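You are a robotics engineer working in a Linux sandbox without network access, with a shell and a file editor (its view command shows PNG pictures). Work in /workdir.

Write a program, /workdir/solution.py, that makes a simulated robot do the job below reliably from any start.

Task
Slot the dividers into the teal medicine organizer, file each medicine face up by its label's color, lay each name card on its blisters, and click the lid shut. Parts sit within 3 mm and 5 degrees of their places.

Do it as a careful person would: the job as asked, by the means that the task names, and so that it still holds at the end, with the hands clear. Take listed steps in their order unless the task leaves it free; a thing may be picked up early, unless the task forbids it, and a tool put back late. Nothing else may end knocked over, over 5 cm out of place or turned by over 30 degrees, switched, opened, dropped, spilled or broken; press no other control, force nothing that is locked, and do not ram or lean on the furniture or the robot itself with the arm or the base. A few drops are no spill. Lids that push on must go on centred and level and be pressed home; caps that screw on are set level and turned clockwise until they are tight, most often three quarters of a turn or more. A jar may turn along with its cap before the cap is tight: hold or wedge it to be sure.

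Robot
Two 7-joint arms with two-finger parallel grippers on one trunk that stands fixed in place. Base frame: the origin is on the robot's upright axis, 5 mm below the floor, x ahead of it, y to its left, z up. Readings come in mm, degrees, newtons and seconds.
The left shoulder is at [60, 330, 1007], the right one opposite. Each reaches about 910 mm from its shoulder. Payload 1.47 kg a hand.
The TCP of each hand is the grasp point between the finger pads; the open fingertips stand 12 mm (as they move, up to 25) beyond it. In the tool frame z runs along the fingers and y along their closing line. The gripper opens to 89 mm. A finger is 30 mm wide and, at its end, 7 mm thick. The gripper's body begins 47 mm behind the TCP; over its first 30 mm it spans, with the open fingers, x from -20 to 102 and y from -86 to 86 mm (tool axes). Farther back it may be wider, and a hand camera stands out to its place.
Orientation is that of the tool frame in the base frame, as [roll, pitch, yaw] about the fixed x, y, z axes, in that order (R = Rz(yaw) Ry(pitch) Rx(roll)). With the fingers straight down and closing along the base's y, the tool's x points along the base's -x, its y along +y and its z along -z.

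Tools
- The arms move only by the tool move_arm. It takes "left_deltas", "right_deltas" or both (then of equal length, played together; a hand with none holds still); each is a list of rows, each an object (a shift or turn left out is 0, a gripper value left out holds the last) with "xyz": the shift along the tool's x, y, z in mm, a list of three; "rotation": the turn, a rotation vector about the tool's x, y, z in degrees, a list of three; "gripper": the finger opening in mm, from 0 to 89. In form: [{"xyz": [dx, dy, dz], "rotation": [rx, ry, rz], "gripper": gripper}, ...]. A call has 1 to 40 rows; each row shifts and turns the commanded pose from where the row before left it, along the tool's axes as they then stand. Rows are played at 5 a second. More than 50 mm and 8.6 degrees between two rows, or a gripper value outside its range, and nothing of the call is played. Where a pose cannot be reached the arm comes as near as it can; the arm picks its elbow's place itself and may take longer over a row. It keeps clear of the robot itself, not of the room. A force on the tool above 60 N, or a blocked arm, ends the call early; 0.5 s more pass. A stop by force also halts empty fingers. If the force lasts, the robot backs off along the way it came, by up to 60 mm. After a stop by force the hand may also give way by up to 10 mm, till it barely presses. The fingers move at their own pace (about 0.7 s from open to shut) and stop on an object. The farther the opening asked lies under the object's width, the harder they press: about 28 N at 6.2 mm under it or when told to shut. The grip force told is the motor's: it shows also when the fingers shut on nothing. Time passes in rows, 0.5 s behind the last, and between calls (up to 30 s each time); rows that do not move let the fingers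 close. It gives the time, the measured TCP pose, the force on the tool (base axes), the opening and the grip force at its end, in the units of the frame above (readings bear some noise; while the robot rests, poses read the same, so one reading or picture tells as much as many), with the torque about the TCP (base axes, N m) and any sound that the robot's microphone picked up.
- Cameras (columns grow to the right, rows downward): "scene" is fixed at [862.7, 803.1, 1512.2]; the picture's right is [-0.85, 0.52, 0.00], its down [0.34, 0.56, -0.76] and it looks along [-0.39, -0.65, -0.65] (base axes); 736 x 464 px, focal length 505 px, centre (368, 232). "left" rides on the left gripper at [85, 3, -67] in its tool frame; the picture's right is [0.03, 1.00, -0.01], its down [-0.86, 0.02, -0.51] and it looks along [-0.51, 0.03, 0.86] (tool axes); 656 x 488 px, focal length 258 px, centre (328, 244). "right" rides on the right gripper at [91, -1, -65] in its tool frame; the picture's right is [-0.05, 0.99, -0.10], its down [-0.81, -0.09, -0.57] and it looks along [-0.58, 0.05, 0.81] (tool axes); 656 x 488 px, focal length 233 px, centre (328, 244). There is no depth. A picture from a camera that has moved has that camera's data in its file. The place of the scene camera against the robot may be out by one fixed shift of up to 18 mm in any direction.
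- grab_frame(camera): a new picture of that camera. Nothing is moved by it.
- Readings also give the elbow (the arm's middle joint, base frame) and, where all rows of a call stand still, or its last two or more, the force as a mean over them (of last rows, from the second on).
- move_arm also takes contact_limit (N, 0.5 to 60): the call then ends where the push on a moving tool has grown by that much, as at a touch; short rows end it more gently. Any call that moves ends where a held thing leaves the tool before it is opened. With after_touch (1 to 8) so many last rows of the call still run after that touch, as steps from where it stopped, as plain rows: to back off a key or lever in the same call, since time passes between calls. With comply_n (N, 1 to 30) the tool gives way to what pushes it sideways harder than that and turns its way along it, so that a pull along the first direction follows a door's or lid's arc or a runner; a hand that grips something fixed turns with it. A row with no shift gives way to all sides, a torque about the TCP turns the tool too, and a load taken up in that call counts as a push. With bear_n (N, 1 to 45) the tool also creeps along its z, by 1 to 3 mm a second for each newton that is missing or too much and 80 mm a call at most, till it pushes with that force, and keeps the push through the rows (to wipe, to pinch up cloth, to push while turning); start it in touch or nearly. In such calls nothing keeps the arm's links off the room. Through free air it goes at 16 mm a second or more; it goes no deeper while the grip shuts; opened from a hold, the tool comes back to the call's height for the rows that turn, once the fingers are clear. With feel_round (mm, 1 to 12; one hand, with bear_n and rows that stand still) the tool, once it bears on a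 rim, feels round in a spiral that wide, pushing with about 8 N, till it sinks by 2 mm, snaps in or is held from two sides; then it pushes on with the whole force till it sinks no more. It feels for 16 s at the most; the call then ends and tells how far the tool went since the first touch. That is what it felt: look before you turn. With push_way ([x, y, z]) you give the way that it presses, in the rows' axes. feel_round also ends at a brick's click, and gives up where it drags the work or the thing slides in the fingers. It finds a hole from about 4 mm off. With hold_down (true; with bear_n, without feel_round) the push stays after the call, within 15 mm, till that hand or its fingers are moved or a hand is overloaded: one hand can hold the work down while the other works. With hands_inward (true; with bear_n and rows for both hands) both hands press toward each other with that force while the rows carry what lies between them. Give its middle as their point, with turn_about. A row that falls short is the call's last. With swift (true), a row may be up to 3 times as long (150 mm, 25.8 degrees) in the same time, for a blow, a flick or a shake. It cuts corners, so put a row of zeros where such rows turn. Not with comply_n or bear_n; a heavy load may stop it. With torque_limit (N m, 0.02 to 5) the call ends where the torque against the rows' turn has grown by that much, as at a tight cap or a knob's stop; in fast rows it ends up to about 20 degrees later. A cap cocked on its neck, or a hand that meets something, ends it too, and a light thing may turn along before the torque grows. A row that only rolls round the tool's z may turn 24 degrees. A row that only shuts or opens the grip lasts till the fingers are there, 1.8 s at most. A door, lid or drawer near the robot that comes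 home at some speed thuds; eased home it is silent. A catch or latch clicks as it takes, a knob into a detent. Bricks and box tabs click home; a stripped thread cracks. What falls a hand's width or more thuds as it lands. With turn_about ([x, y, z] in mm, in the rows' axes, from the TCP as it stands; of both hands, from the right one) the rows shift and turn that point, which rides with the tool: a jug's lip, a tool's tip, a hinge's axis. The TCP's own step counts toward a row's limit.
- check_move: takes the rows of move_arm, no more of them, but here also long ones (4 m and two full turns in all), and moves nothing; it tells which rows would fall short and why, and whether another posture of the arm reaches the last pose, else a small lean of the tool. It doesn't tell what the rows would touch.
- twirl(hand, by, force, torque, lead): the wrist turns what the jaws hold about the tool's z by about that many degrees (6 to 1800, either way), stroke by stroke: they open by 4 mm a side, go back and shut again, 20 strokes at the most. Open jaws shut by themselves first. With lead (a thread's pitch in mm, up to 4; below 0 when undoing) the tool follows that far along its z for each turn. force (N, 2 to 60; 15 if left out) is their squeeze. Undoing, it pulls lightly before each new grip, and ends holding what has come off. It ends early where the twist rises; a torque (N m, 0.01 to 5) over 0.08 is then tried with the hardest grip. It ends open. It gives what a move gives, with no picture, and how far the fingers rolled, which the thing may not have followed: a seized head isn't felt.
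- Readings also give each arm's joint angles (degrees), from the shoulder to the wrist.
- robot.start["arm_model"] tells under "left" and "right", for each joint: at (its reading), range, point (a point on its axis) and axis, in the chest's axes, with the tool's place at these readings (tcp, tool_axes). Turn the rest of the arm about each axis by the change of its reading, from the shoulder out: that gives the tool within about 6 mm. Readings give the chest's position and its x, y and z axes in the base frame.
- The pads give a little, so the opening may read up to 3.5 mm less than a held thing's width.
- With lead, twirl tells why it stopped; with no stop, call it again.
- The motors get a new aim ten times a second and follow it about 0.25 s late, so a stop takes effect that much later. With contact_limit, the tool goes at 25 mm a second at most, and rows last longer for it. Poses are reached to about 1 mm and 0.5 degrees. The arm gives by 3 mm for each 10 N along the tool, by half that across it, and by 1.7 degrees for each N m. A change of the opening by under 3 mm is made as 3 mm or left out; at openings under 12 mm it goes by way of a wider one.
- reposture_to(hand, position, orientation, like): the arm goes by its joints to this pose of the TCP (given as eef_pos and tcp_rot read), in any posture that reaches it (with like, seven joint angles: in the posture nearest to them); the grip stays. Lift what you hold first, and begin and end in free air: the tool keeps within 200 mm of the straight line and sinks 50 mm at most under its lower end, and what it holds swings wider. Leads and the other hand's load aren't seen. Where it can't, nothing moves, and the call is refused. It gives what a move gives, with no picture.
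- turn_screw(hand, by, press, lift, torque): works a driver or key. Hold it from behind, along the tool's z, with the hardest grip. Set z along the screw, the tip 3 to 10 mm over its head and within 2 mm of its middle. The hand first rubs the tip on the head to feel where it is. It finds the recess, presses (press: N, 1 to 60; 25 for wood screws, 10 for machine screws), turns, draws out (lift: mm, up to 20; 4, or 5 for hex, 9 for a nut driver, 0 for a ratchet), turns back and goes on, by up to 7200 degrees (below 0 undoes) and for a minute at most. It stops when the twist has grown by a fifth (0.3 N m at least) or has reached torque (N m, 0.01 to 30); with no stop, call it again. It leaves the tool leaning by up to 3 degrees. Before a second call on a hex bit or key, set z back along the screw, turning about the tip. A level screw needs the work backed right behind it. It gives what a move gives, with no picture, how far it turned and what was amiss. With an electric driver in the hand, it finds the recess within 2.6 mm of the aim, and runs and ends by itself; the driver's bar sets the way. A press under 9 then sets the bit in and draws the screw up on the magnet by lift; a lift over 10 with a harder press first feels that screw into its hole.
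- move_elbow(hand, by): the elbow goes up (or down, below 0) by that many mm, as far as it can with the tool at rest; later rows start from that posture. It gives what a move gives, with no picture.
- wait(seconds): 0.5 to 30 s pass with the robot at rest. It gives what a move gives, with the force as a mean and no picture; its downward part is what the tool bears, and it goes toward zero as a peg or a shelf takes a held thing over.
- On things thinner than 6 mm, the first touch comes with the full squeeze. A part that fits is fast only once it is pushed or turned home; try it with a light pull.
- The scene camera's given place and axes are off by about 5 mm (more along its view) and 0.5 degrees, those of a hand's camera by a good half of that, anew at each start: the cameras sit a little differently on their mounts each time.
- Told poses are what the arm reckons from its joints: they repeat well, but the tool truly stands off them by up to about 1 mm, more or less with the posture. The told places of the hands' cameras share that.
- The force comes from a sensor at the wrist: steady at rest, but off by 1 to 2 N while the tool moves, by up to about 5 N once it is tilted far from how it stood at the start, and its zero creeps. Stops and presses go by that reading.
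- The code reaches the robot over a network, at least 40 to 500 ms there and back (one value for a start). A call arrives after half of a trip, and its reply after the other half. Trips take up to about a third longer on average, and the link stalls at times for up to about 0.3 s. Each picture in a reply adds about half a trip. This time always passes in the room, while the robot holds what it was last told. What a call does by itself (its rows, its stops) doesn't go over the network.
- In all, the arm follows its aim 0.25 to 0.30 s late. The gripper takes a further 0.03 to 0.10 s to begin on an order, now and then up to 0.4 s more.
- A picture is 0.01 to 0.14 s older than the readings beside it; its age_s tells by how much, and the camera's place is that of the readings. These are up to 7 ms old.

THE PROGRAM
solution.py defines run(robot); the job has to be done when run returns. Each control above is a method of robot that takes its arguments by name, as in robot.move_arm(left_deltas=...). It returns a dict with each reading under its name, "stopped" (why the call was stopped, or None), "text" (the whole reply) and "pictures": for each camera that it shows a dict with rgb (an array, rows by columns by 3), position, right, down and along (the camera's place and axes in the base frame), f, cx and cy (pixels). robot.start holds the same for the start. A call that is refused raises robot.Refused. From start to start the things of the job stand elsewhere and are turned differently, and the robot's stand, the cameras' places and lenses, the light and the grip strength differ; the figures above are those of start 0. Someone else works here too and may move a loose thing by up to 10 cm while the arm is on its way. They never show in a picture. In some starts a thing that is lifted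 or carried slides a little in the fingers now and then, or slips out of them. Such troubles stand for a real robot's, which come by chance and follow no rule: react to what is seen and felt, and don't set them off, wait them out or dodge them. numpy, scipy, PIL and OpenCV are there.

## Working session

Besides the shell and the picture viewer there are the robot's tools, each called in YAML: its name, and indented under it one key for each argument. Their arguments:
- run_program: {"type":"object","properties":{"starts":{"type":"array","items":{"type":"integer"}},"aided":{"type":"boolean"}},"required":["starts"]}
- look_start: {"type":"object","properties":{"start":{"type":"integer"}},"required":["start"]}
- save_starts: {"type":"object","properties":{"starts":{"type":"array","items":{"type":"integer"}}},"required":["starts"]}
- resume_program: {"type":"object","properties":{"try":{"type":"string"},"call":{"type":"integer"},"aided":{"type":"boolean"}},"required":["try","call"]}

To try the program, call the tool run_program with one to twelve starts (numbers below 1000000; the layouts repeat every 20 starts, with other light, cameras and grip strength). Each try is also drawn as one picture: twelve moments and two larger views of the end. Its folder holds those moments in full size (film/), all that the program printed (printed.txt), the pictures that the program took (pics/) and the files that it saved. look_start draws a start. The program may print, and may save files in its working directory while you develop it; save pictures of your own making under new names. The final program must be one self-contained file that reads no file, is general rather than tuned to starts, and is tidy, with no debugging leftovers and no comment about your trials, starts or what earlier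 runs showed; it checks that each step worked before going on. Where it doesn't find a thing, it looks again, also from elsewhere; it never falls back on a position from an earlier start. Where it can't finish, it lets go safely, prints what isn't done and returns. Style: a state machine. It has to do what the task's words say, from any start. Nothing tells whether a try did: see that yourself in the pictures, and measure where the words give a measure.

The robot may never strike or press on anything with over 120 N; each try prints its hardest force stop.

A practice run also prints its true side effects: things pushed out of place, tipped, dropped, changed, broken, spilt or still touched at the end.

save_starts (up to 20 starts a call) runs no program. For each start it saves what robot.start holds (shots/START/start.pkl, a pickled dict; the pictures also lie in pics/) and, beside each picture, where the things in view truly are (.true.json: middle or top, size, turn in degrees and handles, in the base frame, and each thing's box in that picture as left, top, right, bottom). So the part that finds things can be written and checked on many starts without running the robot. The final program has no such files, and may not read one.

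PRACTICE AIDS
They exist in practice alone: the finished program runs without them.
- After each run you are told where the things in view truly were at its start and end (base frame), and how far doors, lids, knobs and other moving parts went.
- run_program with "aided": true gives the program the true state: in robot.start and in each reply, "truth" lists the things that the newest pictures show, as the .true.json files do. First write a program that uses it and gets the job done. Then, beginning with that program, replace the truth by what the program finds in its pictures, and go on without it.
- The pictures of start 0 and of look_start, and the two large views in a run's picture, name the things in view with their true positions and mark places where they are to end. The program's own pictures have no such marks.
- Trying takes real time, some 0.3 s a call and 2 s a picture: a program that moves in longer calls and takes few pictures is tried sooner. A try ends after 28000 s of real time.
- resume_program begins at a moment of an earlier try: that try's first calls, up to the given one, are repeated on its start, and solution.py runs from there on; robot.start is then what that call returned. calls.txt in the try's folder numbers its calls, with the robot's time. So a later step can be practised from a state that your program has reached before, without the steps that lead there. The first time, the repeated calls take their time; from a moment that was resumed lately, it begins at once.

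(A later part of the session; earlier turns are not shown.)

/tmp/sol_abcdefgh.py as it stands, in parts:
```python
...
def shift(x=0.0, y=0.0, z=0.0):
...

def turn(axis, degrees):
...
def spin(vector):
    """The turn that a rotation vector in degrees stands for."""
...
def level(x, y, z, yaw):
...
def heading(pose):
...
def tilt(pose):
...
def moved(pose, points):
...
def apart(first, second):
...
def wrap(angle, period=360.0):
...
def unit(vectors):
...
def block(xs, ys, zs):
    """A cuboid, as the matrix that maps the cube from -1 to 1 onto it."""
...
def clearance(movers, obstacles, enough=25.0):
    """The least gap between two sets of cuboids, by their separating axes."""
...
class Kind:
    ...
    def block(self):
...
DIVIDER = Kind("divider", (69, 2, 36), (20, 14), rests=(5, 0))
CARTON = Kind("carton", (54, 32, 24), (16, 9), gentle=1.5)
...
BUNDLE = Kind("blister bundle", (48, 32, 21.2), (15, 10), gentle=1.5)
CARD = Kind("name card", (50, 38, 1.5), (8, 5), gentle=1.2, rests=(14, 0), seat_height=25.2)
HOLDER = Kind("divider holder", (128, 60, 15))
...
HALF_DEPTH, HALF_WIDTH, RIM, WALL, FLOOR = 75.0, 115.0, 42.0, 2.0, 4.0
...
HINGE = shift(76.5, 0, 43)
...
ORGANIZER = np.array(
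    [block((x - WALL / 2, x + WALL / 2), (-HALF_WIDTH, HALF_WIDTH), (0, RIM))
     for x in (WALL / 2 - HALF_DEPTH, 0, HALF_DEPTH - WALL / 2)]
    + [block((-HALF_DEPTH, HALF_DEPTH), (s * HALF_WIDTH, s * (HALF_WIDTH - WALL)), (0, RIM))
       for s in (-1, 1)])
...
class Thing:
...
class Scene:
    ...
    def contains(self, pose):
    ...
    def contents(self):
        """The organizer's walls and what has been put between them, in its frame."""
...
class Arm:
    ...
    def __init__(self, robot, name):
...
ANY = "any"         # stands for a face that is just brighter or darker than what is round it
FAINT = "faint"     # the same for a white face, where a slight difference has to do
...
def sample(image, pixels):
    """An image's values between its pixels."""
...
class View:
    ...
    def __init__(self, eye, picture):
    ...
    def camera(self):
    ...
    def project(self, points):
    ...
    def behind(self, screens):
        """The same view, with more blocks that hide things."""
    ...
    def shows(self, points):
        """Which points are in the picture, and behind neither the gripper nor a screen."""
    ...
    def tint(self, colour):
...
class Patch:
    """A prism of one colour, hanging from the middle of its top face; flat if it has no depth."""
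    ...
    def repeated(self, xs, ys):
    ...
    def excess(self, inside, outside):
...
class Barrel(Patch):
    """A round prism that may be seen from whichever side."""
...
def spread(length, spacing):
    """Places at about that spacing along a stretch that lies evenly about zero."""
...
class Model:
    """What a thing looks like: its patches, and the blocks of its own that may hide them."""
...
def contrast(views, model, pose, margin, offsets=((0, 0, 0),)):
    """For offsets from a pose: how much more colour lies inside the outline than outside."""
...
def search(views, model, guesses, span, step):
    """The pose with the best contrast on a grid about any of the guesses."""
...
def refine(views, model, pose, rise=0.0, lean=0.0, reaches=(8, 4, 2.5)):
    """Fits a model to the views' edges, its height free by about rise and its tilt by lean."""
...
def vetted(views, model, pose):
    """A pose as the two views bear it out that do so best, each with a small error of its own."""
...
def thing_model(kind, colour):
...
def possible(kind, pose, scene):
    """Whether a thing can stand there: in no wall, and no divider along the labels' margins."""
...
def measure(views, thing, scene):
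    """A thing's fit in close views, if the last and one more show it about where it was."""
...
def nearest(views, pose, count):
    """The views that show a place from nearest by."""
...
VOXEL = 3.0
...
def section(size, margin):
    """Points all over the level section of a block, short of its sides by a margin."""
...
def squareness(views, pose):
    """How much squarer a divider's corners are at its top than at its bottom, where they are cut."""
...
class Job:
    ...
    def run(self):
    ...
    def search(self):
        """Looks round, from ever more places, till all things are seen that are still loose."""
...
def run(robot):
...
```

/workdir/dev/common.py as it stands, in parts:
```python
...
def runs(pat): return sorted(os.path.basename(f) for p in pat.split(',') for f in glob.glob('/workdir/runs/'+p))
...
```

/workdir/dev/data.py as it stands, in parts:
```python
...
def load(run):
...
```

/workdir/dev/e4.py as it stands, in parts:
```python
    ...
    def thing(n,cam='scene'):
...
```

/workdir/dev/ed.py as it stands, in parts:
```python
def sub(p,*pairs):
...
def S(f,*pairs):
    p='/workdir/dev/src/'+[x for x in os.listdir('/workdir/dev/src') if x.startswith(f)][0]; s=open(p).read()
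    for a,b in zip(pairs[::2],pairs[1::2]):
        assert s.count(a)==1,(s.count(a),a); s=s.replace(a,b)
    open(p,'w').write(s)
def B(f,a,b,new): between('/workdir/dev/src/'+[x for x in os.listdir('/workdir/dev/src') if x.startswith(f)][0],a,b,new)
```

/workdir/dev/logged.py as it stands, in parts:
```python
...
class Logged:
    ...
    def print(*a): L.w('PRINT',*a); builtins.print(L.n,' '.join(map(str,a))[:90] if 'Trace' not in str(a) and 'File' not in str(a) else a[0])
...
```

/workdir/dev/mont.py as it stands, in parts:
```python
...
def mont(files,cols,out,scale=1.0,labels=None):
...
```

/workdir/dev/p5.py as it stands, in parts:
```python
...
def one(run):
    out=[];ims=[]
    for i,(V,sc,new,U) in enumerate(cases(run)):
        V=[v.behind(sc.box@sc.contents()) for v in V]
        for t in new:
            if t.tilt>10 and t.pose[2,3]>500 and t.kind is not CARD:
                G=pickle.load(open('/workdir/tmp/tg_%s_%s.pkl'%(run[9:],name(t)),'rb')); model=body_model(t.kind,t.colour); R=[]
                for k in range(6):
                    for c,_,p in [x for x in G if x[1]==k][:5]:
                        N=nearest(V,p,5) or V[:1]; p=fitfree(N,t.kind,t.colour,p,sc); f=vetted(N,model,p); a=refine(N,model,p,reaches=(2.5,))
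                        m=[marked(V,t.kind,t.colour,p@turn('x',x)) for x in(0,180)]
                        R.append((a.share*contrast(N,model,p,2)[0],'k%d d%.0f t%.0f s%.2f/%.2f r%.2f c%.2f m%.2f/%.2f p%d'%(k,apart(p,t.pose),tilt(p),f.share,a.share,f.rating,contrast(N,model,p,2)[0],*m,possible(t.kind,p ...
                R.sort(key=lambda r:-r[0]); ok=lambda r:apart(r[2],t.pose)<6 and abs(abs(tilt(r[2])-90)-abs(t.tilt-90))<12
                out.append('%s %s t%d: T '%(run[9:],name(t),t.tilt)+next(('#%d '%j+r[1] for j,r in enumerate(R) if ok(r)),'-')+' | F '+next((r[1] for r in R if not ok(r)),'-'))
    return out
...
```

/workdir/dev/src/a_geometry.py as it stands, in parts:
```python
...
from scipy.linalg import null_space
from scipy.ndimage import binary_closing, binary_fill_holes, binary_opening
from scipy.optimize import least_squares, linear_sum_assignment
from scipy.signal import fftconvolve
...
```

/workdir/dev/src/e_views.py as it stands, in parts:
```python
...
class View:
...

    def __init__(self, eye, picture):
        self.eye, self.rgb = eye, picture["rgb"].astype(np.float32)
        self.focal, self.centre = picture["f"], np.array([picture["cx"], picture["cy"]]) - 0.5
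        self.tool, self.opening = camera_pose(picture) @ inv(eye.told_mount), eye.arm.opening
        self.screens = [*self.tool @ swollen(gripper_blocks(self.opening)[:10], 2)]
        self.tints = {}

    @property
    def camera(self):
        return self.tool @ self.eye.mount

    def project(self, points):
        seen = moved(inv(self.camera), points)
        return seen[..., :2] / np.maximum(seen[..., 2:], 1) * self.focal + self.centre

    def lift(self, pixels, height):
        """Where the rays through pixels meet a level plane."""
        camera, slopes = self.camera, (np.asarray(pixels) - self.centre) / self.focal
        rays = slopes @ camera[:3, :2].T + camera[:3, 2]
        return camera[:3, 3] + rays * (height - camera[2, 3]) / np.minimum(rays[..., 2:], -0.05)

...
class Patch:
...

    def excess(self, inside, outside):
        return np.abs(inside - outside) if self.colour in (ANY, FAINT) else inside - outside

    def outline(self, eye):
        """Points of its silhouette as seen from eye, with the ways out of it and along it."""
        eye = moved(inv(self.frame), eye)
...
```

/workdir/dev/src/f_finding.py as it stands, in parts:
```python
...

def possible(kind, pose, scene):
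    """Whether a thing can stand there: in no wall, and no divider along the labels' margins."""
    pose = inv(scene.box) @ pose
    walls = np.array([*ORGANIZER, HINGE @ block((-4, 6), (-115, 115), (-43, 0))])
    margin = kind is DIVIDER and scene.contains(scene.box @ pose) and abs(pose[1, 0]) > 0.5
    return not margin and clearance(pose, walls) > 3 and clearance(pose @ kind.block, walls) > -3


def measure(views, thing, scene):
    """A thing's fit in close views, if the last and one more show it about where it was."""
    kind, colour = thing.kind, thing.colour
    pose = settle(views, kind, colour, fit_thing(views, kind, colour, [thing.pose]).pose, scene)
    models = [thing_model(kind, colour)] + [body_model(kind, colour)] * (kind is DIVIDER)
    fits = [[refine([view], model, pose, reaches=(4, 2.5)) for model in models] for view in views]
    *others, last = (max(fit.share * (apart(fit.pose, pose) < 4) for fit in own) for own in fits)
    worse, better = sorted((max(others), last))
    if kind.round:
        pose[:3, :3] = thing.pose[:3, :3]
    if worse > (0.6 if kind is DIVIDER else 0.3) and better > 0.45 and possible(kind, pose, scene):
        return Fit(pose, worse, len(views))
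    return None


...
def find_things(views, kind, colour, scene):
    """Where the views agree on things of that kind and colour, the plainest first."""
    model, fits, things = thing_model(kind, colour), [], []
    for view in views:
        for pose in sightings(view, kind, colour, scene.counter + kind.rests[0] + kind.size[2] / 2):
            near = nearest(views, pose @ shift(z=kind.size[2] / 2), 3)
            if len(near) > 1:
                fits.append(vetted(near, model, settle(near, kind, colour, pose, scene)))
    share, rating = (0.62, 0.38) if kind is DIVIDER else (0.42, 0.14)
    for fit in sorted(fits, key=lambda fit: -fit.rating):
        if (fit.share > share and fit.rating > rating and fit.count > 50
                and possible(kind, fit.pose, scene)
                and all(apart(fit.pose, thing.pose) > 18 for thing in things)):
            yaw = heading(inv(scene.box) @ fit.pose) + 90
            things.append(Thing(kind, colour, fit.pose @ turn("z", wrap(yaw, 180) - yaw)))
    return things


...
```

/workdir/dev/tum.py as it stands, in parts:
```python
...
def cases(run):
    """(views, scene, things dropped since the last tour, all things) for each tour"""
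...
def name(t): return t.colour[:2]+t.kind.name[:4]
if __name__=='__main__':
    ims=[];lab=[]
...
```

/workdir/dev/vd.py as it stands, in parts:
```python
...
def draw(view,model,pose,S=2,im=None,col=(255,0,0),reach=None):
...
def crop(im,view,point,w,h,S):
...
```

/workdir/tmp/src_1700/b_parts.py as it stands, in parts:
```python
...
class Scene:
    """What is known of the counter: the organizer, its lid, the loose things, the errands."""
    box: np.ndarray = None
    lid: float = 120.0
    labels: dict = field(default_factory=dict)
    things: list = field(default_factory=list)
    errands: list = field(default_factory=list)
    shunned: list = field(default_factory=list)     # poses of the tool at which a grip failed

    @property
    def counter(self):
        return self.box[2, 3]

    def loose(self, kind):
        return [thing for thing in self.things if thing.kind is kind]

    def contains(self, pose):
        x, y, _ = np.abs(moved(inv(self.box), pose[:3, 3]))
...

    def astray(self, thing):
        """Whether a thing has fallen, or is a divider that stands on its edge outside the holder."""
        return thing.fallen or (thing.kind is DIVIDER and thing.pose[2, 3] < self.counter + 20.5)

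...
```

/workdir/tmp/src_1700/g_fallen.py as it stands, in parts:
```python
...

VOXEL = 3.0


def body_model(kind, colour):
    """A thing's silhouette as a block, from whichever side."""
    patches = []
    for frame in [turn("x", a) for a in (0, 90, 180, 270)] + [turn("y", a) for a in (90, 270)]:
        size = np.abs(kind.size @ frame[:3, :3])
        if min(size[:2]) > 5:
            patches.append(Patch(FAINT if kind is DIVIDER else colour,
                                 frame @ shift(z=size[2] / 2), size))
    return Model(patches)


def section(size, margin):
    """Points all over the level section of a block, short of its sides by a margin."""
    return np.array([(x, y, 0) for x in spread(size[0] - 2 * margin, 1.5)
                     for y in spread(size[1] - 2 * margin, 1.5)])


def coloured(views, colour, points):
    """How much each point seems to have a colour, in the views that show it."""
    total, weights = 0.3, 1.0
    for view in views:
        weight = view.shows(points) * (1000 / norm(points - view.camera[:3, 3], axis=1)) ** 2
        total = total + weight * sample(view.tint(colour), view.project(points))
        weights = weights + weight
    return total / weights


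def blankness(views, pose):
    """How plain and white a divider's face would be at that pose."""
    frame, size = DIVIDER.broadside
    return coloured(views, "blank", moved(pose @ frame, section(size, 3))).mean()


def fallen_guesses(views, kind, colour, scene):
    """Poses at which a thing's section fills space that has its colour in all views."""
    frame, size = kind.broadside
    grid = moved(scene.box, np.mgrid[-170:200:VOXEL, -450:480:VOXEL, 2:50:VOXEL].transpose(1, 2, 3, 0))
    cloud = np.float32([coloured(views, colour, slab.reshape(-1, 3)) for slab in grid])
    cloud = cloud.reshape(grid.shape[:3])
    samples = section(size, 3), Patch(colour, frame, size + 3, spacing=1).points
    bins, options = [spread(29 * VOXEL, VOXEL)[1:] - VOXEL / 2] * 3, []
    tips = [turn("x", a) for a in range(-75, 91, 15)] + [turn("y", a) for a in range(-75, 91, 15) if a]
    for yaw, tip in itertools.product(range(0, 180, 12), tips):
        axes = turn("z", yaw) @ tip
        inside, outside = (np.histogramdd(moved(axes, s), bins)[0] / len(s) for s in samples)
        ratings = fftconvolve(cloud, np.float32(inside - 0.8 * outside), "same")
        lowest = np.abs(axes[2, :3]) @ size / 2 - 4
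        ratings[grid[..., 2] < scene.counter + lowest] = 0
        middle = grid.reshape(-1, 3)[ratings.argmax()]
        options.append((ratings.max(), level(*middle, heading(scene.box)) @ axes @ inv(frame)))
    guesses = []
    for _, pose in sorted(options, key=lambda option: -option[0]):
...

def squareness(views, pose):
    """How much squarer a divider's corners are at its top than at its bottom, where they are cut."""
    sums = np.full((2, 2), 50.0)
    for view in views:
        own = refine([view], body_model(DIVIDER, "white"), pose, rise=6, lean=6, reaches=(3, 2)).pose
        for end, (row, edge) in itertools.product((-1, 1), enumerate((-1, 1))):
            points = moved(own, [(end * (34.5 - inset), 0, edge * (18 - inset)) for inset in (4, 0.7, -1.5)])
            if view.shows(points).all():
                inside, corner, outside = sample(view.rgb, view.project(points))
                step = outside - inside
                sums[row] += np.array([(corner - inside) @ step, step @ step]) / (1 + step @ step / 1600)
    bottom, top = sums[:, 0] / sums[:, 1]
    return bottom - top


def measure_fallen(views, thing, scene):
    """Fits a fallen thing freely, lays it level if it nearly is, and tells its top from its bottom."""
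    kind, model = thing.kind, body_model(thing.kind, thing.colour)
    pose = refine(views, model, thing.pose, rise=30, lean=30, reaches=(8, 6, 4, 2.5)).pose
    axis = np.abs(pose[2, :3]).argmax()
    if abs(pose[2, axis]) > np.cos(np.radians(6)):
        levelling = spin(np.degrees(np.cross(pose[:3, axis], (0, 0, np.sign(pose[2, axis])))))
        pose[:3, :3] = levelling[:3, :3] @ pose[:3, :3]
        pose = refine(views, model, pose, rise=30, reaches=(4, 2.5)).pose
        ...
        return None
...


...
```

```bash
cd /workdir/dev && cp -r src ../tmp/src_1800 && cat > /tmp/e2.py <<'EOF'
import sys; sys.path.insert(0,'/workdir/dev')
from ed import *
S('b_','''    @property
    def broadside(self):''','''    @property
    def thin(self):
        return min(self.size) < 5

    @property
    def broadside(self):''',
'''at which a grip failed
''','''at which a grip failed
    refuted: list = field(default_factory=list)     # poses at which a close look found nothing
''',
'''    def astray(self, thing):''','''    def doubts(self, thing):
        return sum(apart(thing.pose, pose) < 15 for pose in self.refuted)

    def astray(self, thing):''')
S('e_','''    def excess(self, inside, outside):
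        return np.abs(inside - outside) if self.colour in (ANY, FAINT) else inside - outside
''','''    def excess(self, inside, outside):
        if self.colour == FAINT:
            return np.minimum(np.abs(inside - outside), 0.5)
        return np.abs(inside - outside) if self.colour == ANY else inside - outside
''')
B('f_','def possible(','def measure(','''def section(size, margin):
    """Points all over the level section of a block, short of its sides by a margin."""
    return np.array([(x, y, 0) for y in spread(size[1] - 2 * margin, 1.5)
                     for x in spread(size[0] - 2 * margin, 1.5)])


def coloured(views, colour, points):
    """How much each point seems to have a colour, in the views that show it."""
    total, weights = np.full(len(points), 0.3 if colour == "blank" else 0.04), 1.0
    for view in views:
        weight = view.shows(points) * (1000 / norm(points - view.camera[:3, 3], axis=1)) ** 2
        total = total + weight * sample(view.tint(colour), view.project(points))
        weights = weights + weight
    return total / weights


def marked(views, kind, colour, pose):
    """How much of its colour the paler half of a thing's top shows; of a carton, how much print."""
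    points = moved(pose @ shift(z=kind.size[2] / 2), section(kind.size, 3))
    facing = [view for view in views if unit(moved(inv(pose), view.camera[:3, 3]))[2] > 0.3]
    if kind is CARTON:
        return coloured(facing, "white line", points).mean()
    return min(half.mean() for half in np.array_split(coloured(facing, colour, points), 2))


def fits_there(kind, pose, scene):
    """Whether a thing at that pose would be in none of the organizer's walls."""
    walls = scene.box @ np.array([*ORGANIZER, HINGE @ block((-4, 6), (-115, 115), (-43, 0))])
    return clearance(pose @ kind.block, walls) > -3


def plausible(views, kind, colour, pose, scene):
    """Whether a thing can be there face up, and is not just a wall, a label or its margin."""
    inside, local = scene.contains(pose), inv(scene.box) @ pose
    if kind is DIVIDER and (clearance(local, ORGANIZER) < 3 or inside and abs(local[1, 0]) > 0.5):
        return False
    least = 0.025 if kind is CARTON else 0.3 * (kind is CARD and inside)
    return fits_there(kind, pose, scene) and (not least or marked(views, kind, colour, pose) > least)


''')
S('f_','''    if worse > (0.6 if kind is DIVIDER else 0.3) and better > 0.45 and possible(kind, pose, scene):
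''','''    if (worse > (0.6 if kind is DIVIDER else 0.3) and better > 0.45
            and plausible(views, kind, colour, pose, scene)):
''','''                and possible(kind, fit.pose, scene)
''','''                and plausible(views, kind, colour, fit.pose, scene)
''')
B('g_','VOXEL = 3.0','def squareness','''VOXEL = 3.0
SIDES = [turn("x", angle) for angle in (0, 180, 90, 270)] + [turn("y", angle) for angle in (90, 270)]


@functools.cache
def body_model(kind, colour):
    """What a thing looks like from whichever side."""
    faces = [(side @ shift(z=size[2] / 2), size)
             for side in SIDES for size in [np.abs(kind.size @ side[:3, :3])]]
    (top, size), (bottom, _) = faces[:2]
    if kind is BUNDLE:
        pills = [Patch(colour, shift(z=0.5) @ face @ shift(z=-5), (11, 5), slant=0.7)
                 .repeated((-16, 0, 16), (-7, 0, 7)) for face, _ in faces[2:4]]
        return Model([*thing_model(kind, colour).patches, *pills,
                      Patch(FAINT, bottom, size[:2], spacing=1.5)])
    if kind.round:
        return Model([Barrel(colour, top, size - 1.8, round=True)]
                     + [Patch(ANY, face, size[:2] - 1.8, round=True) for face in (top, bottom)])
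    if kind is CARD:
        return Model([Patch(colour, top, size), Patch(FAINT, bottom, size)])
    return Model([Patch(FAINT if kind is DIVIDER else colour, face, size)
                  for face, size in faces if min(size[:2]) > 5])


def plates(views, kind, colour, scene):
    """Poses at which a thing's section fills space that has a colour in all views."""
    frame, size = kind.broadside
    grid = moved(scene.box, np.mgrid[-170:200:VOXEL, -450:480:VOXEL, 2:50:VOXEL].transpose(1, 2, 3, 0))
    cloud = np.float32([coloured(views, colour, slab.reshape(-1, 3)) for slab in grid])
    cloud = cloud.reshape(grid.shape[:3])
    samples = section(size, 3), Patch(colour, frame, size + 3, spacing=1).points
    bins, options = [spread(29 * VOXEL, VOXEL)[1:] - VOXEL / 2] * 3, []
    tips = [np.eye(4)] + [turn(axis, a) for axis in "xy" * kind.thin for a in range(-75, 91, 15) if a]
    for yaw, tip in itertools.product(range(0, 180, 12), tips):
        axes = turn("z", yaw) @ tip
        inside, outside = (np.histogramdd(moved(axes, s), bins)[0] / len(s) for s in samples)
        ratings = fftconvolve(cloud, np.float32(inside - 0.8 * outside), "same")
        ratings[grid[..., 2] < scene.counter + np.abs(axes[2, :2]) @ size[:2] / 2 + size[2] - 5] = 0
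        for _ in range(1 if kind.thin else 20):
            i, j, k = np.unravel_index(ratings.argmax(), ratings.shape)
            options.append((ratings[i, j, k], level(*grid[i, j, k], heading(scene.box)) @ axes))
            ratings[max(0, i - 6):i + 7, max(0, j - 6):j + 7] = 0
    poses = []
    for _, pose in sorted(options, key=lambda option: -option[0]):
        if sum(apart(pose, other) < 20 for other in poses) < (4 if kind.thin else 1):
            poses.append(pose @ inv(frame))
    return poses[:32 if kind.thin else 20]


def fallen_guesses(views, kind, colour, scene):
    """Likely poses of a thing: where its colour or its blank back shows, with any side up."""
    backs = plates(views, kind, "blank", scene) if kind.thin or kind is BUNDLE else []
    spots = plates(views, kind, colour, scene) if kind is not DIVIDER else []
    guesses = [pose @ SIDES[1] @ shift(z=kind.size[2] / 2 * (not kind.thin)) for pose in backs]
    if kind.thin:
        return guesses + spots
    model = body_model(kind, colour)
    for side in SIDES[:6 if kind is CARTON else 4]:
        height, options = scene.counter + abs(side[2, :3] @ kind.size) / 2, []
        for spot in spots:
            poses = [level(*spot[:2, 3], height + rest, yaw) @ side for yaw in range(0, 180, 12)
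                     for rest in ((FLOOR, RIM) if scene.contains(spot) else (0,))]
            near = nearest(views, spot, 4)
            pose = search(near, model, poses, 15, 2.5)
            options.append((contrast(near, model, pose, 2.5)[0], pose))
        guesses += [pose for _, pose in sorted(options, key=lambda option: -option[0])[:5]]
    return guesses


''')
B('g_','def measure_fallen',None,'''def faced(views, kind, colour, pose):
    """A pose or the same turned over, whichever has the thing's top where the views show it."""
    if kind.round and abs(pose[2, 2]) < 0.7:
        pose = pose @ turn("z", np.degrees(np.arctan2(pose[2, 1], pose[2, 0])))
    if kind is DIVIDER:
        return pose @ SIDES[int(squareness(views, pose) < 0)]
    return max((pose @ side for side in SIDES[:2]), key=lambda p: marked(views, kind, colour, p))


def rested(views, kind, model, pose, scene):
    """A pose laid level and onto what bears it, where it nearly is so."""
    axis = np.abs(pose[2, :3]).argmax()
    if abs(pose[2, axis]) < np.cos(np.radians(6 if kind.thin else 15)):
        return pose
    levelling = spin(np.degrees(np.cross(pose[:3, axis], (0, 0, np.sign(pose[2, axis])))))
    pose = shift(*pose[:3, 3]) @ levelling @ shift(*-pose[:3, 3]) @ pose
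    pose = refine(views, model, pose, rise=30, reaches=(4, 2.5)).pose
    rests = (FLOOR, RIM) if scene.contains(pose) else (0, HOLDER.size[2])
    gap = min((scene.counter + rest + kind.size[axis] / 2 - pose[2, 3] for rest in rests), key=abs)
    return refine(views, model, shift(z=gap * (abs(gap) < 4)) @ pose, reaches=(4, 2.5)).pose


def measure_fallen(views, thing, scene):
    """Fits a fallen thing freely; None unless its outline and its upper face bear that out."""
    kind, colour, model = thing.kind, thing.colour, body_model(thing.kind, thing.colour)
    reaches = (5, 4, 2.5) if kind is BUNDLE else (8, 6, 4, 2.5)
    pose = refine(views, model, thing.pose, rise=30, lean=30, reaches=reaches).pose
    pose = rested(views, kind, model, faced(views, kind, colour, pose), scene)
    fit, (frame, size) = vetted(views, model, pose), kind.broadside
    back = moved(pose @ frame @ shift(z=-size[2] / 2 * (not kind.thin)), section(size, 3))
    fill = (coloured(views, "blank", back).mean() if kind is DIVIDER or pose[2, 2] < -0.3
            else marked(views, kind, colour, pose))
    share = refine(views, model, pose, reaches=(2.5,)).share
    fit.info = share, fill, contrast(views, model, pose, 2)[0], fit.rating, fits_there(kind, pose, scene)
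    return fit
''')
EOF
python3 /tmp/e2.py && python3 - <<'EOF'
import sys; sys.path.insert(0,'/workdir/dev')
from ed import *
S('e_','''    def __init__(self, colour, frame, size, round=False, spacing=2.5, sides=range(4)):
        self.colour, self.frame, self.size = colour, frame, (*size, 0)[:3]
''','''    def __init__(self, colour, frame, size, round=False, spacing=2.5, sides=range(4), slant=0.2):
        self.colour, self.frame, self.size = colour, frame, (*size, 0)[:3]
        self.slant = slant      # the sine of the flattest view that still shows it
''','(eye[2] > 0.2 * norm(eye))','(eye[2] > self.slant * norm(eye))')
EOF
cat > t_tum.py <<'EOF'
from tum import *
def one(run):
    out=[]
    for i,(V,sc,new,U) in enumerate(cases(run)):
        V=[v.behind(sc.box@sc.contents()) for v in V]
        for t in new:
            if (t.tilt>3 or t.kind is CARD or 'all' in sys.argv) and t.pose[2,3]>500 and re.search(sys.argv[1],name(t)):
                p='/workdir/tmp/tg_%s_%s.pkl'%(run[9:],name(t)); t0=time.time()
                if 'keep' in sys.argv: G=pickle.load(open(p,'rb'))
                else: G=fallen_guesses(V,t.kind,t.colour,sc); pickle.dump(G,open(p,'wb'))
                F=[measure_fallen(N,Thing(t.kind,t.colour,g),sc) for g in G if (N:=nearest(V,g,5))]
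                F=[f for f in F if all(apart(f.pose,u.pose)>20 or u is t or u.kind is not t.kind for u in U) and f.info[4] and f.count>40]
                F.sort(key=lambda f:-f.info[0]*(f.info[1]**2 if t.kind.thin else f.info[2]))
                ok=lambda f:apart(f.pose,t.pose)<6 and abs(tilt(f.pose)-t.tilt)<12
                d=lambda f:'d%.0f t%.0f s%.2f/%.2f f%.2f c%.2f r%.2f'%(apart(f.pose,t.pose),tilt(f.pose),f.share,*f.info[:4])
                out.append('%s %s t%d i%d: T '%(name(t)[2:],run[9:]+name(t)[:2],t.tilt,sc.contains(t.pose))+next(('#%d '%j+d(f) for j,f in enumerate(F) if ok(f)),'-')+' | F '+next((d(f) for f in F if not ok(f)),'-'))
                pickle.dump([(ok(f),apart(f.pose,t.pose),tilt(f.pose),f.share,f.count,*f.info,f.pose) for f in F],open(p.replace('tg_','tf_'),'wb'))
    return out
if __name__=='__main__': print('\n'.join(sorted(sum(Pool(2).map(one,runs('029_*'),1),[]))))
EOF
time python3 t_tum.py 'blis|cart|tub|pot' 2>&1 | tail -24
```

```text
blis 521bl t90 i1: T #0 d1 t90 s0.73/0.58 f0.04 c0.26 r0.22 | F d3 t0 s0.61/0.49 f0.08 c0.24 r0.21
blis 523bl t90 i0: T - | F d222 t180 s0.73/0.49 f0.08 c0.35 r0.30
blis 525pi t90 i0: T - | F d260 t180 s0.74/0.62 f0.02 c0.36 r0.26
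blis 527bl t90 i0: T - | F d554 t0 s0.54/0.45 f0.63 c0.27 r0.17
blis 527gr t180 i0: T - | F d296 t90 s0.87/0.74 f0.04 c0.33 r0.33
blis 528gr t180 i1: T #0 d2 t180 s1.00/0.98 f0.49 c0.48 r0.46 | F d81 t180 s0.60/0.58 f0.66 c0.23 r0.15
blis 528pi t90 i1: T #2 d1 t90 s0.52/0.55 f0.12 c0.26 r0.19 | F d81 t180 s0.91/0.60 f0.03 c0.36 r0.38
blis 531bl t90 i0: T - | F d154 t180 s0.87/0.52 f0.00 c0.33 r0.32
blis 531gr t90 i0: T - | F d299 t180 s0.55/0.60 f0.77 c0.28 r0.15
blis 531pi t180 i1: T #0 d0 t180 s0.98/0.99 f0.57 c0.48 r0.44 | F d82 t180 s0.79/0.62 f0.07 c0.37 r0.31
blis 534pi t180 i0: T #0 d1 t180 s0.97/0.72 f0.65 c0.34 r0.41 | F d238 t180 s0.58/0.52 f0.12 c0.32 r0.19
blis 537bl t90 i1: T #3 d1 t90 s0.51/0.45 f0.08 c0.20 r0.16 | F d376 t180 s0.64/0.59 f0.16 c0.29 r0.21
cart 523re t90 i1: T #0 d1 t90 s0.88/0.77 f0.02 c0.59 r0.63 | F d16 t16 s0.48/0.39 f0.06 c0.29 r0.21
cart 531re t18 i1: T #0 d1 t18 s1.00/0.92 f0.06 c0.83 r0.90 | F d1 t56 s0.93/0.77 f0.07 c0.68 r0.79
pot 525ye t90 i1: T #0 d1 t90 s0.82/0.74 f0.53 c0.56 r0.53 | F d415 t180 s0.40/0.34 f0.07 c0.17 r0.07
tub 525pu t180 i0: T #0 d2 t180 s0.62/0.55 f0.61 c0.34 r0.27 | F d5 t90 s0.64/0.33 f0.38 c0.20 r0.22
tub 527pu t90 i1: T #0 d1 t90 s0.77/0.58 f0.03 c0.45 r0.53 | F d3 t19 s0.69/0.47 f0.74 c0.36 r0.30
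tub 528pu t90 i1: T #0 d1 t90 s0.73/0.72 f0.12 c0.53 r0.46 | F d4 t0 s0.56/0.54 f0.52 c0.32 r0.23
real	4m34.649s
user	8m34.701s
sys	0m3.105s
```

```bash
cd /workdir/dev; cat > p6.py <<'EOF'
from tum import *
ims=[];lab=[]
for run,nm in (('525','piblis'),('527','blblis'),('531','grblis'),('523','blblis'),('531','blblis')):
    for V,sc,new,U in cases('029_start'+run):
        for t in new:
            if name(t)==nm:
                m=body_model(BUNDLE,t.colour); N=nearest(V,t.pose,5)
                F=[refine(N,m,t.pose@turn('z',a)@SIDES[k],reaches=(4,2.5)) for k in(2,3) for a in (0,90)]
                f=max(F,key=lambda f:f.share); print(run,nm,['%.2f'%g.share for g in F],(inv(f.pose)@t.pose)[:3,3],'%.2f'%vetted(N,m,f.pose).share,['%.2f %.2f'%(refine(N,Model([p]),f.pose,reaches=(2.5,)).share,contrast(N,Model([p]),f.pose,2)[0]) for p in m.patches])
                for v in N[:3]:
                    ims.append(crop(draw(v,m,f.pose,3),v,t.pose[:3,3],230,200,3)); lab.append(run)
                    w=copy.copy(v); w.rgb=np.dstack([v.tint(t.colour)*255]*3); ims.append(crop(draw(w,None,None,3),v,t.pose[:3,3],230,200,3)); lab.append('')
mont(ims[:24],6,'/workdir/tmp/m.png',1,lab)
EOF
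python3 p6.py
```

```text
525 piblis ['0.69', '0.30', '0.33', '0.10'] [-0.91  0.    0.26] 0.96 ['0.00 0.00', '0.00 0.00', '0.44 0.21', '0.90 0.31']
527 blblis ['0.53', '0.16', '0.26', '0.10'] [ 0.61  0.   -1.56] 0.94 ['0.62 0.30', '0.00 0.00', '0.31 0.07', '0.83 0.34']
531 grblis ['0.58', '0.13', '0.11', '0.24'] [-0.34  0.   -0.54] 0.88 ['0.00 0.00', '0.00 0.00', '0.24 0.03', '0.80 0.31']
523 blblis ['0.14', '0.27', '0.43', '0.05'] [ 1.58  0.   -0.76] 0.64 ['0.00 0.00', '0.20 0.04', '0.00 0.00', '0.75 0.25']
531 blblis ['0.24', '0.04', '0.49', '0.22'] [-0.04  0.   -0.33] 0.69 ['0.64 0.17', '0.20 0.06', '0.00 0.00', '0.83 0.34']
```

View /workdir/tmp/m.png

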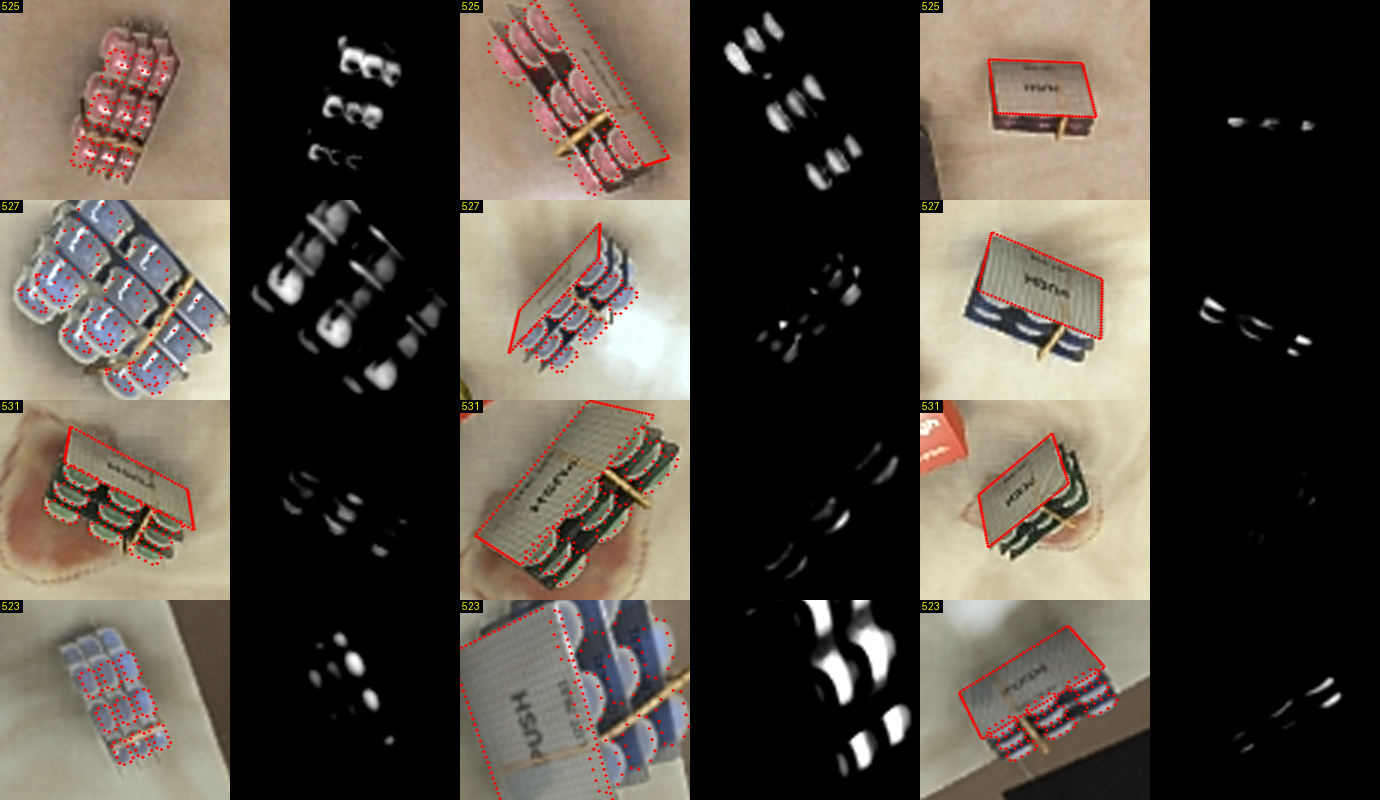

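```bash
cd /workdir/dev && cat > p6.py <<'EOF'
from tum import *
def variants(colour):
    m=body_model(BUNDLE,colour); top,s1,s2,bot=m.patches
    faces=[(side @ shift(z=size[2] / 2), size) for side in SIDES for size in [np.abs((47,31,20) @ side[:3, :3])]]
    sides=[Patch(FAINT,f,s[:2]) for f,s in faces[2:4]]; bl=Patch('blank',bot.frame,(45,29),spacing=1.5)
    cols=[Patch(colour, shift(z=0.5) @ f @ shift(z=-3), (11, 19)).repeated((-16, 0, 16), (0,)) for f,_ in faces[2:4]]
    return {'cur':m,'ts':Model([top,s1,s2]),'tsB':Model([top,s1,s2,bl]),'tcB':Model([top,*cols,bl]),'tb':Model([top,bot]),'tcb':Model([top,*cols,bot]),'tfb':Model([top,*sides,bot]),'tcBb':Model([top,*cols,bl,bot])}
def one(a):
    run,nm=a
    for V,sc,new,U in cases('029_start'+run):
        V=[v.behind(sc.box@sc.contents()) for v in V]
        for t in new:
            if name(t)==nm:
                S=plates(V,BUNDLE,t.colour,sc); o=['%s %s spot d%.0f'%(run,nm[:2],min(norm((s-t.pose)[:2,3]) for s in S))]
                for k,model in variants(t.colour).items():
                    R=[]
                    for spot in S:
                        poses=[level(*spot[:2,3],sc.counter+16+FLOOR*sc.contains(spot),yaw)@SIDES[2] for yaw in range(0,360,12)]; N=nearest(V,spot,4)
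                        p=search(N,model,poses,15,2.5); R.append((contrast(N,model,p,2.5)[0],p))
                    R.sort(key=lambda r:-r[0]); j=int(np.argmin([apart(r[1],t.pose) for r in R]))
                    o.append('%s #%d d%.0f y%.0f'%(k,j,apart(R[j][1],t.pose),abs(wrap(heading(R[j][1])-heading(t.pose),180))))
                return ' | '.join(o)
SL=[('525','piblis'),('527','blblis'),('531','grblis'),('523','blblis'),('531','blblis'),('521','blblis'),('528','piblis'),('537','blblis')]
if __name__=='__main__': print('\n'.join(Pool(2).map(one,SL,1)))
EOF
time python3 p6.py
```

```text
525 pi spot d100 | cur #13 d108 y21 | ts #12 d105 y9 | tsB #7 d105 y9 | tcB #6 d105 y9 | tb #18 d102 y27 | tcb #16 d106 y9 | tfb #19 d106 y9 | tcBb #14 d105 y9
527 bl spot d1 | cur #11 d1 y2 | ts #9 d1 y2 | tsB #7 d1 y2 | tcB #14 d1 y2 | tb #7 d10 y22 | tcb #13 d3 y2 | tfb #14 d6 y22 | tcBb #7 d3 y2
531 gr spot d140 | cur #4 d142 y29 | ts #6 d146 y29 | tsB #3 d145 y55 | tcB #7 d134 y67 | tb #12 d139 y79 | tcb #2 d144 y41 | tfb #14 d140 y79 | tcBb #1 d145 y67
523 bl spot d178 | cur #19 d195 y25 | ts #16 d186 y47 | tsB #18 d192 y13 | tcB #19 d189 y85 | tb #19 d195 y85 | tcb #19 d198 y49 | tfb #19 d192 y37 | tcBb #17 d197 y85
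531 bl spot d120 | cur #9 d130 y25 | ts #17 d117 y25 | tsB #16 d117 y25 | tcB #18 d110 y71 | tb #9 d129 y25 | tcb #7 d133 y11 | tfb #6 d133 y11 | tcBb #8 d133 y11
521 bl spot d2 | cur #0 d2 y0 | ts #0 d1 y0 | tsB #0 d1 y0 | tcB #3 d2 y0 | tb #6 d5 y12 | tcb #1 d2 y0 | tfb #1 d4 y0 | tcBb #0 d2 y0
528 pi spot d2 | cur #0 d2 y5 | ts #0 d2 y5 | tsB #0 d2 y5 | tcB #0 d2 y5 | tb #7 d2 y5 | tcb #0 d2 y5 | tfb #1 d2 y5 | tcBb #0 d2 y5
537 bl spot d10 | cur #1 d1 y3 | ts #0 d1 y3 | tsB #0 d1 y3 | tcB #0 d1 y3 | tb #19 d13 y81 | tcb #4 d1 y3 | tfb #0 d8 y21 | tcBb #0 d1 y3
real	2m21.216s
user	4m35.275s
sys	0m1.137s
```

```bash
cd /workdir/dev && python3 - <<'EOF'
from ed import *
S('a_','binary_opening\n','binary_opening, maximum_filter\n')
S('g_','''        for _ in range(1 if kind.thin else 20):
            i, j, k = np.unravel_index(ratings.argmax(), ratings.shape)
            options.append((ratings[i, j, k], level(*grid[i, j, k], heading(scene.box)) @ axes))
            ratings[max(0, i - 6):i + 7, max(0, j - 6):j + 7] = 0
''','''        plan = ratings.max(axis=2)
        bar = plan.max() if kind.thin else np.maximum(maximum_filter(plan, 15), 0.02)
        options += [(plan[i, j], level(*grid[i, j, ratings[i, j].argmax()], heading(scene.box)) @ axes)
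                    for i, j in np.argwhere(plan >= bar)]
''','''    return poses[:32 if kind.thin else 20]''','''    return poses[:32]''',
'''    model = body_model(kind, colour)
    for side in''','''    model = Model([patch for patch in body_model(kind, colour).patches if patch.colour == colour])
    for side in''','[:5]]','[:10]]')
S('g_','''    back = moved(pose @ frame @ shift(z=-size[2] / 2 * (not kind.thin)), section(size, 3))
    fill = (coloured(views, "blank", back).mean() if kind is DIVIDER or pose[2, 2] < -0.3
            else marked(views, kind, colour, pose))
''','''    back = moved(pose @ frame @ shift(z=-size[2] / 2 * (not kind.thin)), section(size, 3))
    fill = (coloured(views, "blank", back).mean() if kind is DIVIDER or pose[2, 2] < -0.3
            else marked(views, kind, colour, pose))
    bl=coloured([view for view in views if unit(moved(inv(pose), view.camera[:3, 3]))[2] < -0.3], "blank", back).mean()
    cc=contrast(views,Model([patch for patch in body_model(kind, colour).patches if patch.colour == colour]),pose,2)[0]
    fit.more=bl,cc,coloured(views,colour,moved(pose,section(size,3))).mean()
''')
sub('t_tum.py',"c%.2f r%.2f'%(apart(f.pose,t.pose),tilt(f.pose),f.share,*f.info[:4])","c%.2f b%.2f cc%.2f m%.2f'%(apart(f.pose,t.pose),tilt(f.pose),f.share,*f.info[:3],*f.more)","*f.info,f.pose","*f.info,*f.more,f.pose","print('\\n'.join(sorted(sum(Pool(2).map(one,runs('029_*'),1),[]))))","print('\\n'.join(sorted(sum(Pool(2).map(one,runs('029_*'),1),[]))).replace('0.','.'))")
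EOF
time python3 t_tum.py 'blis' 2>&1 | tail -24
```

```text
blis 521bl t90 i1: T #0 d1 t90 s.75/.57 f.04 c.26 b.02 cc.24 m.11 | F d215 t180 s.61/.55 f.75 c.23 b.75 cc.00 m.00
blis 523bl t90 i0: T - | F d15 t180 s.68/.49 f.05 c.24 b.05 cc.00 m.06
blis 525pi t90 i0: T - | F d133 t180 s.67/.61 f.57 c.32 b.57 cc.00 m.00
blis 527bl t90 i0: T #12 d2 t90 s.76/.50 f.04 c.15 b.22 cc.05 m.08 | F d200 t180 s.71/.62 f.57 c.27 b.57 cc.00 m.00
blis 527gr t180 i0: T #0 d1 t180 s.95/.80 f.52 c.39 b.52 cc.00 m.00 | F d180 t180 s.71/.62 f.57 c.27 b.57 cc.00 m.00
blis 528gr t180 i1: T #0 d2 t180 s1.00/.98 f.49 c.48 b.49 cc.00 m.00 | F d81 t180 s.60/.58 f.66 c.23 b.66 cc.00 m.00
blis 528pi t90 i1: T #2 d1 t90 s.52/.55 f.12 c.26 b.02 cc.24 m.24 | F d129 t154 s.71/.58 f.74 c.28 b.74 cc.00 m.00
blis 531bl t90 i0: T #15 d1 t90 s.66/.49 f.04 c.18 b.18 cc.06 m.09 | F d7 t180 s.89/.67 f.07 c.36 b.07 cc.00 m.05
blis 531gr t90 i0: T - | F d299 t180 s.55/.60 f.77 c.28 b.77 cc.00 m.00
blis 531pi t180 i1: T #0 d0 t180 s.98/.99 f.57 c.48 b.57 cc.00 m.00 | F d148 t180 s.55/.60 f.77 c.28 b.77 cc.00 m.00
blis 534pi t180 i0: T #0 d1 t180 s.97/.72 f.65 c.34 b.65 cc.03 m.01 | F d58 t180 s.62/.64 f.08 c.28 b.08 cc.00 m.00
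blis 537bl t90 i1: T - | F d159 t180 s.53/.41 f.49 c.24 b.49 cc.00 m.00
real	2m43.975s
user	5m10.698s
sys	0m2.513s
```

```bash
cd /workdir/dev && time python3 t_tum.py 'name' 2>&1 | tail -24
```

```text
name 521bl t180 i1: T - | F d383 t180 s.61/.48 f.89 c.21 b.89 cc.00 m.00
name 521gr t1 i1: T #7 d1 t0 s.90/.78 f.60 c.69 b.30 cc.69 m.60 | F d331 t180 s.61/.48 f.89 c.21 b.89 cc.00 m.00
name 521pi t0 i0: T - | F d220 t180 s.61/.48 f.89 c.21 b.89 cc.00 m.00
name 523bl t0 i0: T - | F d232 t76 s.72/.51 f.92 c.38 b.05 cc.42 m.93
name 523pi t46 i1: T - | F d330 t171 s.58/.46 f.81 c.19 b.81 cc.00 m.00
name 525bl t0 i0: T #3 d1 t0 s1.00/.85 f.64 c.80 b.30 cc.80 m.66 | F d206 t168 s.63/.51 f.86 c.21 b.86 cc.00 m.00
name 525gr t0 i0: T - | F d4 t14 s.79/.66 f.78 c.64 b.30 cc.64 m.81
name 525pi t0 i0: T - | F d238 t168 s.63/.51 f.86 c.21 b.86 cc.00 m.00
name 527bl t0 i0: T - | F d241 t140 s.44/.38 f.80 c.11 b.80 cc.00 m.00
name 527gr t5 i1: T #1 d1 t7 s.93/.80 f.75 c.77 b.30 cc.77 m.76 | F d67 t70 s.63/.51 f.98 c.41 b.30 cc.41 m.99
name 528bl t180 i1: T - | F d441 t170 s.47/.40 f.94 c.09 b.94 cc.00 m.00
name 528gr t180 i1: T - | F d563 t10 s.60/.56 f.84 c.32 b.30 cc.32 m.86
name 531bl t180 i0: T - | F d224 t72 s.65/.50 f.93 c.35 b.30 cc.35 m.96
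name 531pi t0 i1: T - | F d28 t85 s.62/.53 f.93 c.32 b.06 cc.32 m.86
name 537bl t63 i1: T - | F d85 t73 s.70/.54 f.96 c.32 b.08 cc.34 m.89
name 537gr t30 i1: T - | F d469 t25 s.46/.46 f.90 c.25 b.30 cc.25 m.90
name 537pi t0 i1: T - | F d10 t13 s.68/.57 f.76 c.49 b.30 cc.49 m.82
real	6m43.359s
user	10m11.135s
sys	1m9.496s
```

```bash
cd /workdir/dev && cat > p7.py <<'EOF'
from p6 import *
def one(a):
    run,nm=a
    for V,sc,new,U in cases('029_start'+run):
        V=[v.behind(sc.box@sc.contents()) for v in V]
        for t in new:
            if name(t)==nm:
                S=plates(V,BUNDLE,t.colour,sc); d=[norm((s-t.pose)[:2,3]) for s in S]; o=['%s %s spot #%d d%.0f'%(run,nm[:2],np.argmin(d),min(d))]
                spot=S[np.argmin(d)] if min(d)<15 else t.pose@shift(5,5); full=body_model(BUNDLE,t.colour)
                for k in ('cur','ts','tsB','tcBb'):
                    model=variants(t.colour)[k]; s=k; N=nearest(V,spot,5)
                    for side in SIDES[2:4]:
                        poses=[level(*spot[:2,3],sc.counter+16+FLOOR*sc.contains(spot),yaw)@side for yaw in range(0,180,12)]
                        p=search(N,model,poses,15,2.5); f=measure_fallen(N,Thing(BUNDLE,t.colour,p),sc); g=refine(N,full,p,reaches=(5,4,2.5))
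                        if apart(p,t.pose)<9: s+=' d%.0f>%.0f/%.2f>%.0f,t%.0f/%.2f'%(apart(p,t.pose),apart(g.pose,t.pose),g.share,apart(f.pose,t.pose),tilt(f.pose),f.info[0])
                    o.append(s)
                return ' | '.join(o)
if __name__=='__main__': print('\n'.join(Pool(2).map(one,SL,1)).replace('0.','.'))
EOF
time python3 p7.py
```

```text
525 pi spot #6 d3 | cur d2>1/.68>2,t90/.70 | ts | tsB d2>1/.68>2,t90/.70 | tcBb d2>1/.68>2,t90/.70 d1>1/.32>1,t90/.69
527 bl spot #3 d1 | cur d1>2/.49>2,t90/.50 d8>9/.35>10,t90/.36 | ts d1>2/.49>2,t90/.50 d9>9/.25>10,t90/.28 | tsB d1>2/.49>2,t90/.50 d9>9/.25>10,t90/.28 | tcBb d3>2/.49>2,t90/.49 d8>9/.35>10,t90/.36
531 gr spot #22 d2 | cur | ts d7>6/.50>7,t90/.49 d1>1/.52>1,t90/.53 | tsB d5>6/.49>6,t90/.48 d1>1/.52>1,t90/.53 | tcBb d2>4/.50>1,t90/.54
523 bl spot #4 d10 | cur | ts d8>8/.20>8,t90/.46 | tsB d8>8/.20>8,t90/.46 d7>8/.36>9,t90/.47 | tcBb
531 bl spot #6 d6 | cur d3>1/.51>1,t90/.50 | ts d3>1/.51>1,t90/.50 d8>7/.27>7,t90/.43 | tsB d3>1/.51>1,t90/.50 d8>7/.27>7,t90/.43 | tcBb d1>1/.50>1,t90/.51
521 bl spot #1 d14 | cur d6>6/.50>7,t90/.54 d4>5/.31>6,t90/.20 | ts d2>1/.59>1,t90/.57 | tsB d2>1/.59>1,t90/.57 | tcBb
528 pi spot #3 d2 | cur d2>2/.40>1,t90/.55 d2>1/.53>1,t90/.55 | ts d2>2/.40>1,t90/.55 d2>1/.53>1,t90/.55 | tsB d2>2/.40>1,t90/.55 d2>1/.53>1,t90/.55 | tcBb d2>1/.38>1,t90/.55 d2>1/.54>1,t90/.54
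537 bl spot #0 d27 | cur d1>1/.44>2,t90/.49 d1>0/.47>1,t90/.47 | ts d1>1/.44>2,t90/.49 d1>0/.47>1,t90/.47 | tsB d1>1/.44>2,t90/.49 d1>0/.47>1,t90/.47 | tcBb d2>0/.49>1,t90/.45
real	0m27.753s
user	0m52.016s
sys	0m1.145s
```

```bash
cd /workdir/dev && python3 - <<'EOF'
from ed import *
S('g_','''    model = Model([patch for patch in body_model(kind, colour).patches if patch.colour == colour])
''','''    model = Model([patch for patch in body_model(kind, colour).patches if patch.colour == colour])
    if kind is BUNDLE:
        model.patches.append(Patch("blank", SIDES[1] @ shift(z=10.6), (45, 29), spacing=1.5))
''','plan.max() if kind.thin else','plan.max() if kind is DIVIDER else','(4 if kind.thin else 1)','(4 if kind is DIVIDER else 1)','poses, 15, 2.5','poses, 20, 2.5','nearest(views, spot, 4)','nearest(views, spot, 5)','[:10]]','[:14]]')
EOF
time python3 t_tum.py 'blis' >/dev/null 2>&1; cat > p8.py <<'EOF'
import pickle,glob,sys,numpy as np
for f in sorted(glob.glob('/workdir/tmp/tf_*blis.pkl')):
    R=pickle.load(open(f,'rb')) # ok d tilt vshare count share fill c r fit b cc m
    R=[r for r in R if r[2]<150 and .025<r[12]<.35]; R.sort(key=lambda r:-r[5])
    d=lambda r:'d%.0f t%.0f s%.2f/%.2f c%.2f b%.2f cc%.2f m%.2f'%(r[1],r[2],r[3],r[5],r[7],*r[10:13])
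    print(f[16:22],('T '+next((d(r) for r in R if r[0]),'-')+' | '+' | '.join([d(r) for r in R if r[1]>12][:2])).replace('0.','.'))
EOF
python3 p8.py
```

```text
521_bl T d1 t90 s.75/.57 c.26 b.02 cc.24 m.11 | d459 t90 s.35/.18 c.05 b.78 cc-.00 m.04 | d472 t90 s.20/.08 c.03 b.92 cc.00 m.03
523_bl T d2 t90 s.66/.42 c.13 b.22 cc.00 m.04 | d14 t90 s.60/.43 c.23 b.09 cc.11 m.06 | d241 t90 s.34/.20 c.10 b.32 cc.02 m.27
525_pi T d2 t90 s.95/.70 c.28 b.15 cc.21 m.12 | d107 t90 s.37/.29 c.09 b.30 cc.09 m.32 | d109 t0 s.39/.28 c.09 b.30 cc.09 m.26
527_bl T d2 t90 s.76/.50 c.15 b.22 cc.05 m.08 | d590 t90 s.51/.38 c.14 b.43 cc.01 m.04 | d145 t90 s.39/.24 c.15 b.12 cc.08 m.08
527_gr T - | d343 t90 s.53/.33 c.14 b.25 cc-.02 m.08 | d407 t90 s.52/.27 c.09 b.29 cc.06 m.08
528_gr T - | d13 t109 s.71/.64 c.32 b.47 cc.00 m.10 | d326 t90 s.57/.45 c.26 b.27 cc.17 m.08
528_pi T d1 t90 s.52/.55 c.26 b.02 cc.24 m.24 | d145 t90 s.34/.21 c.11 b.14 cc.07 m.06 | d293 t90 s.27/.20 c.05 b.02 cc.01 m.20
531_bl T d1 t90 s.66/.49 c.18 b.18 cc.06 m.09 | 
531_gr T - | d357 t90 s.35/.21 c.12 b.17 cc.06 m.33 | d360 t90 s.21/.18 c.08 b.30 cc.05 m.29
531_pi T - | d282 t0 s.55/.37 c.21 b.30 cc.21 m.35
534_pi T - | d128 t90 s.40/.26 c.13 b.09 cc.01 m.20 | d397 t90 s.35/.25 c.13 b.57 cc.01 m.05
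537_bl T - | d14 t90 s.60/.40 c.15 b.01 cc.09 m.33 | d17 t90 s.56/.35 c.14 b.03 cc.11 m.15
real	3m58.675s
user	7m20.683s
sys	0m2.598s
```

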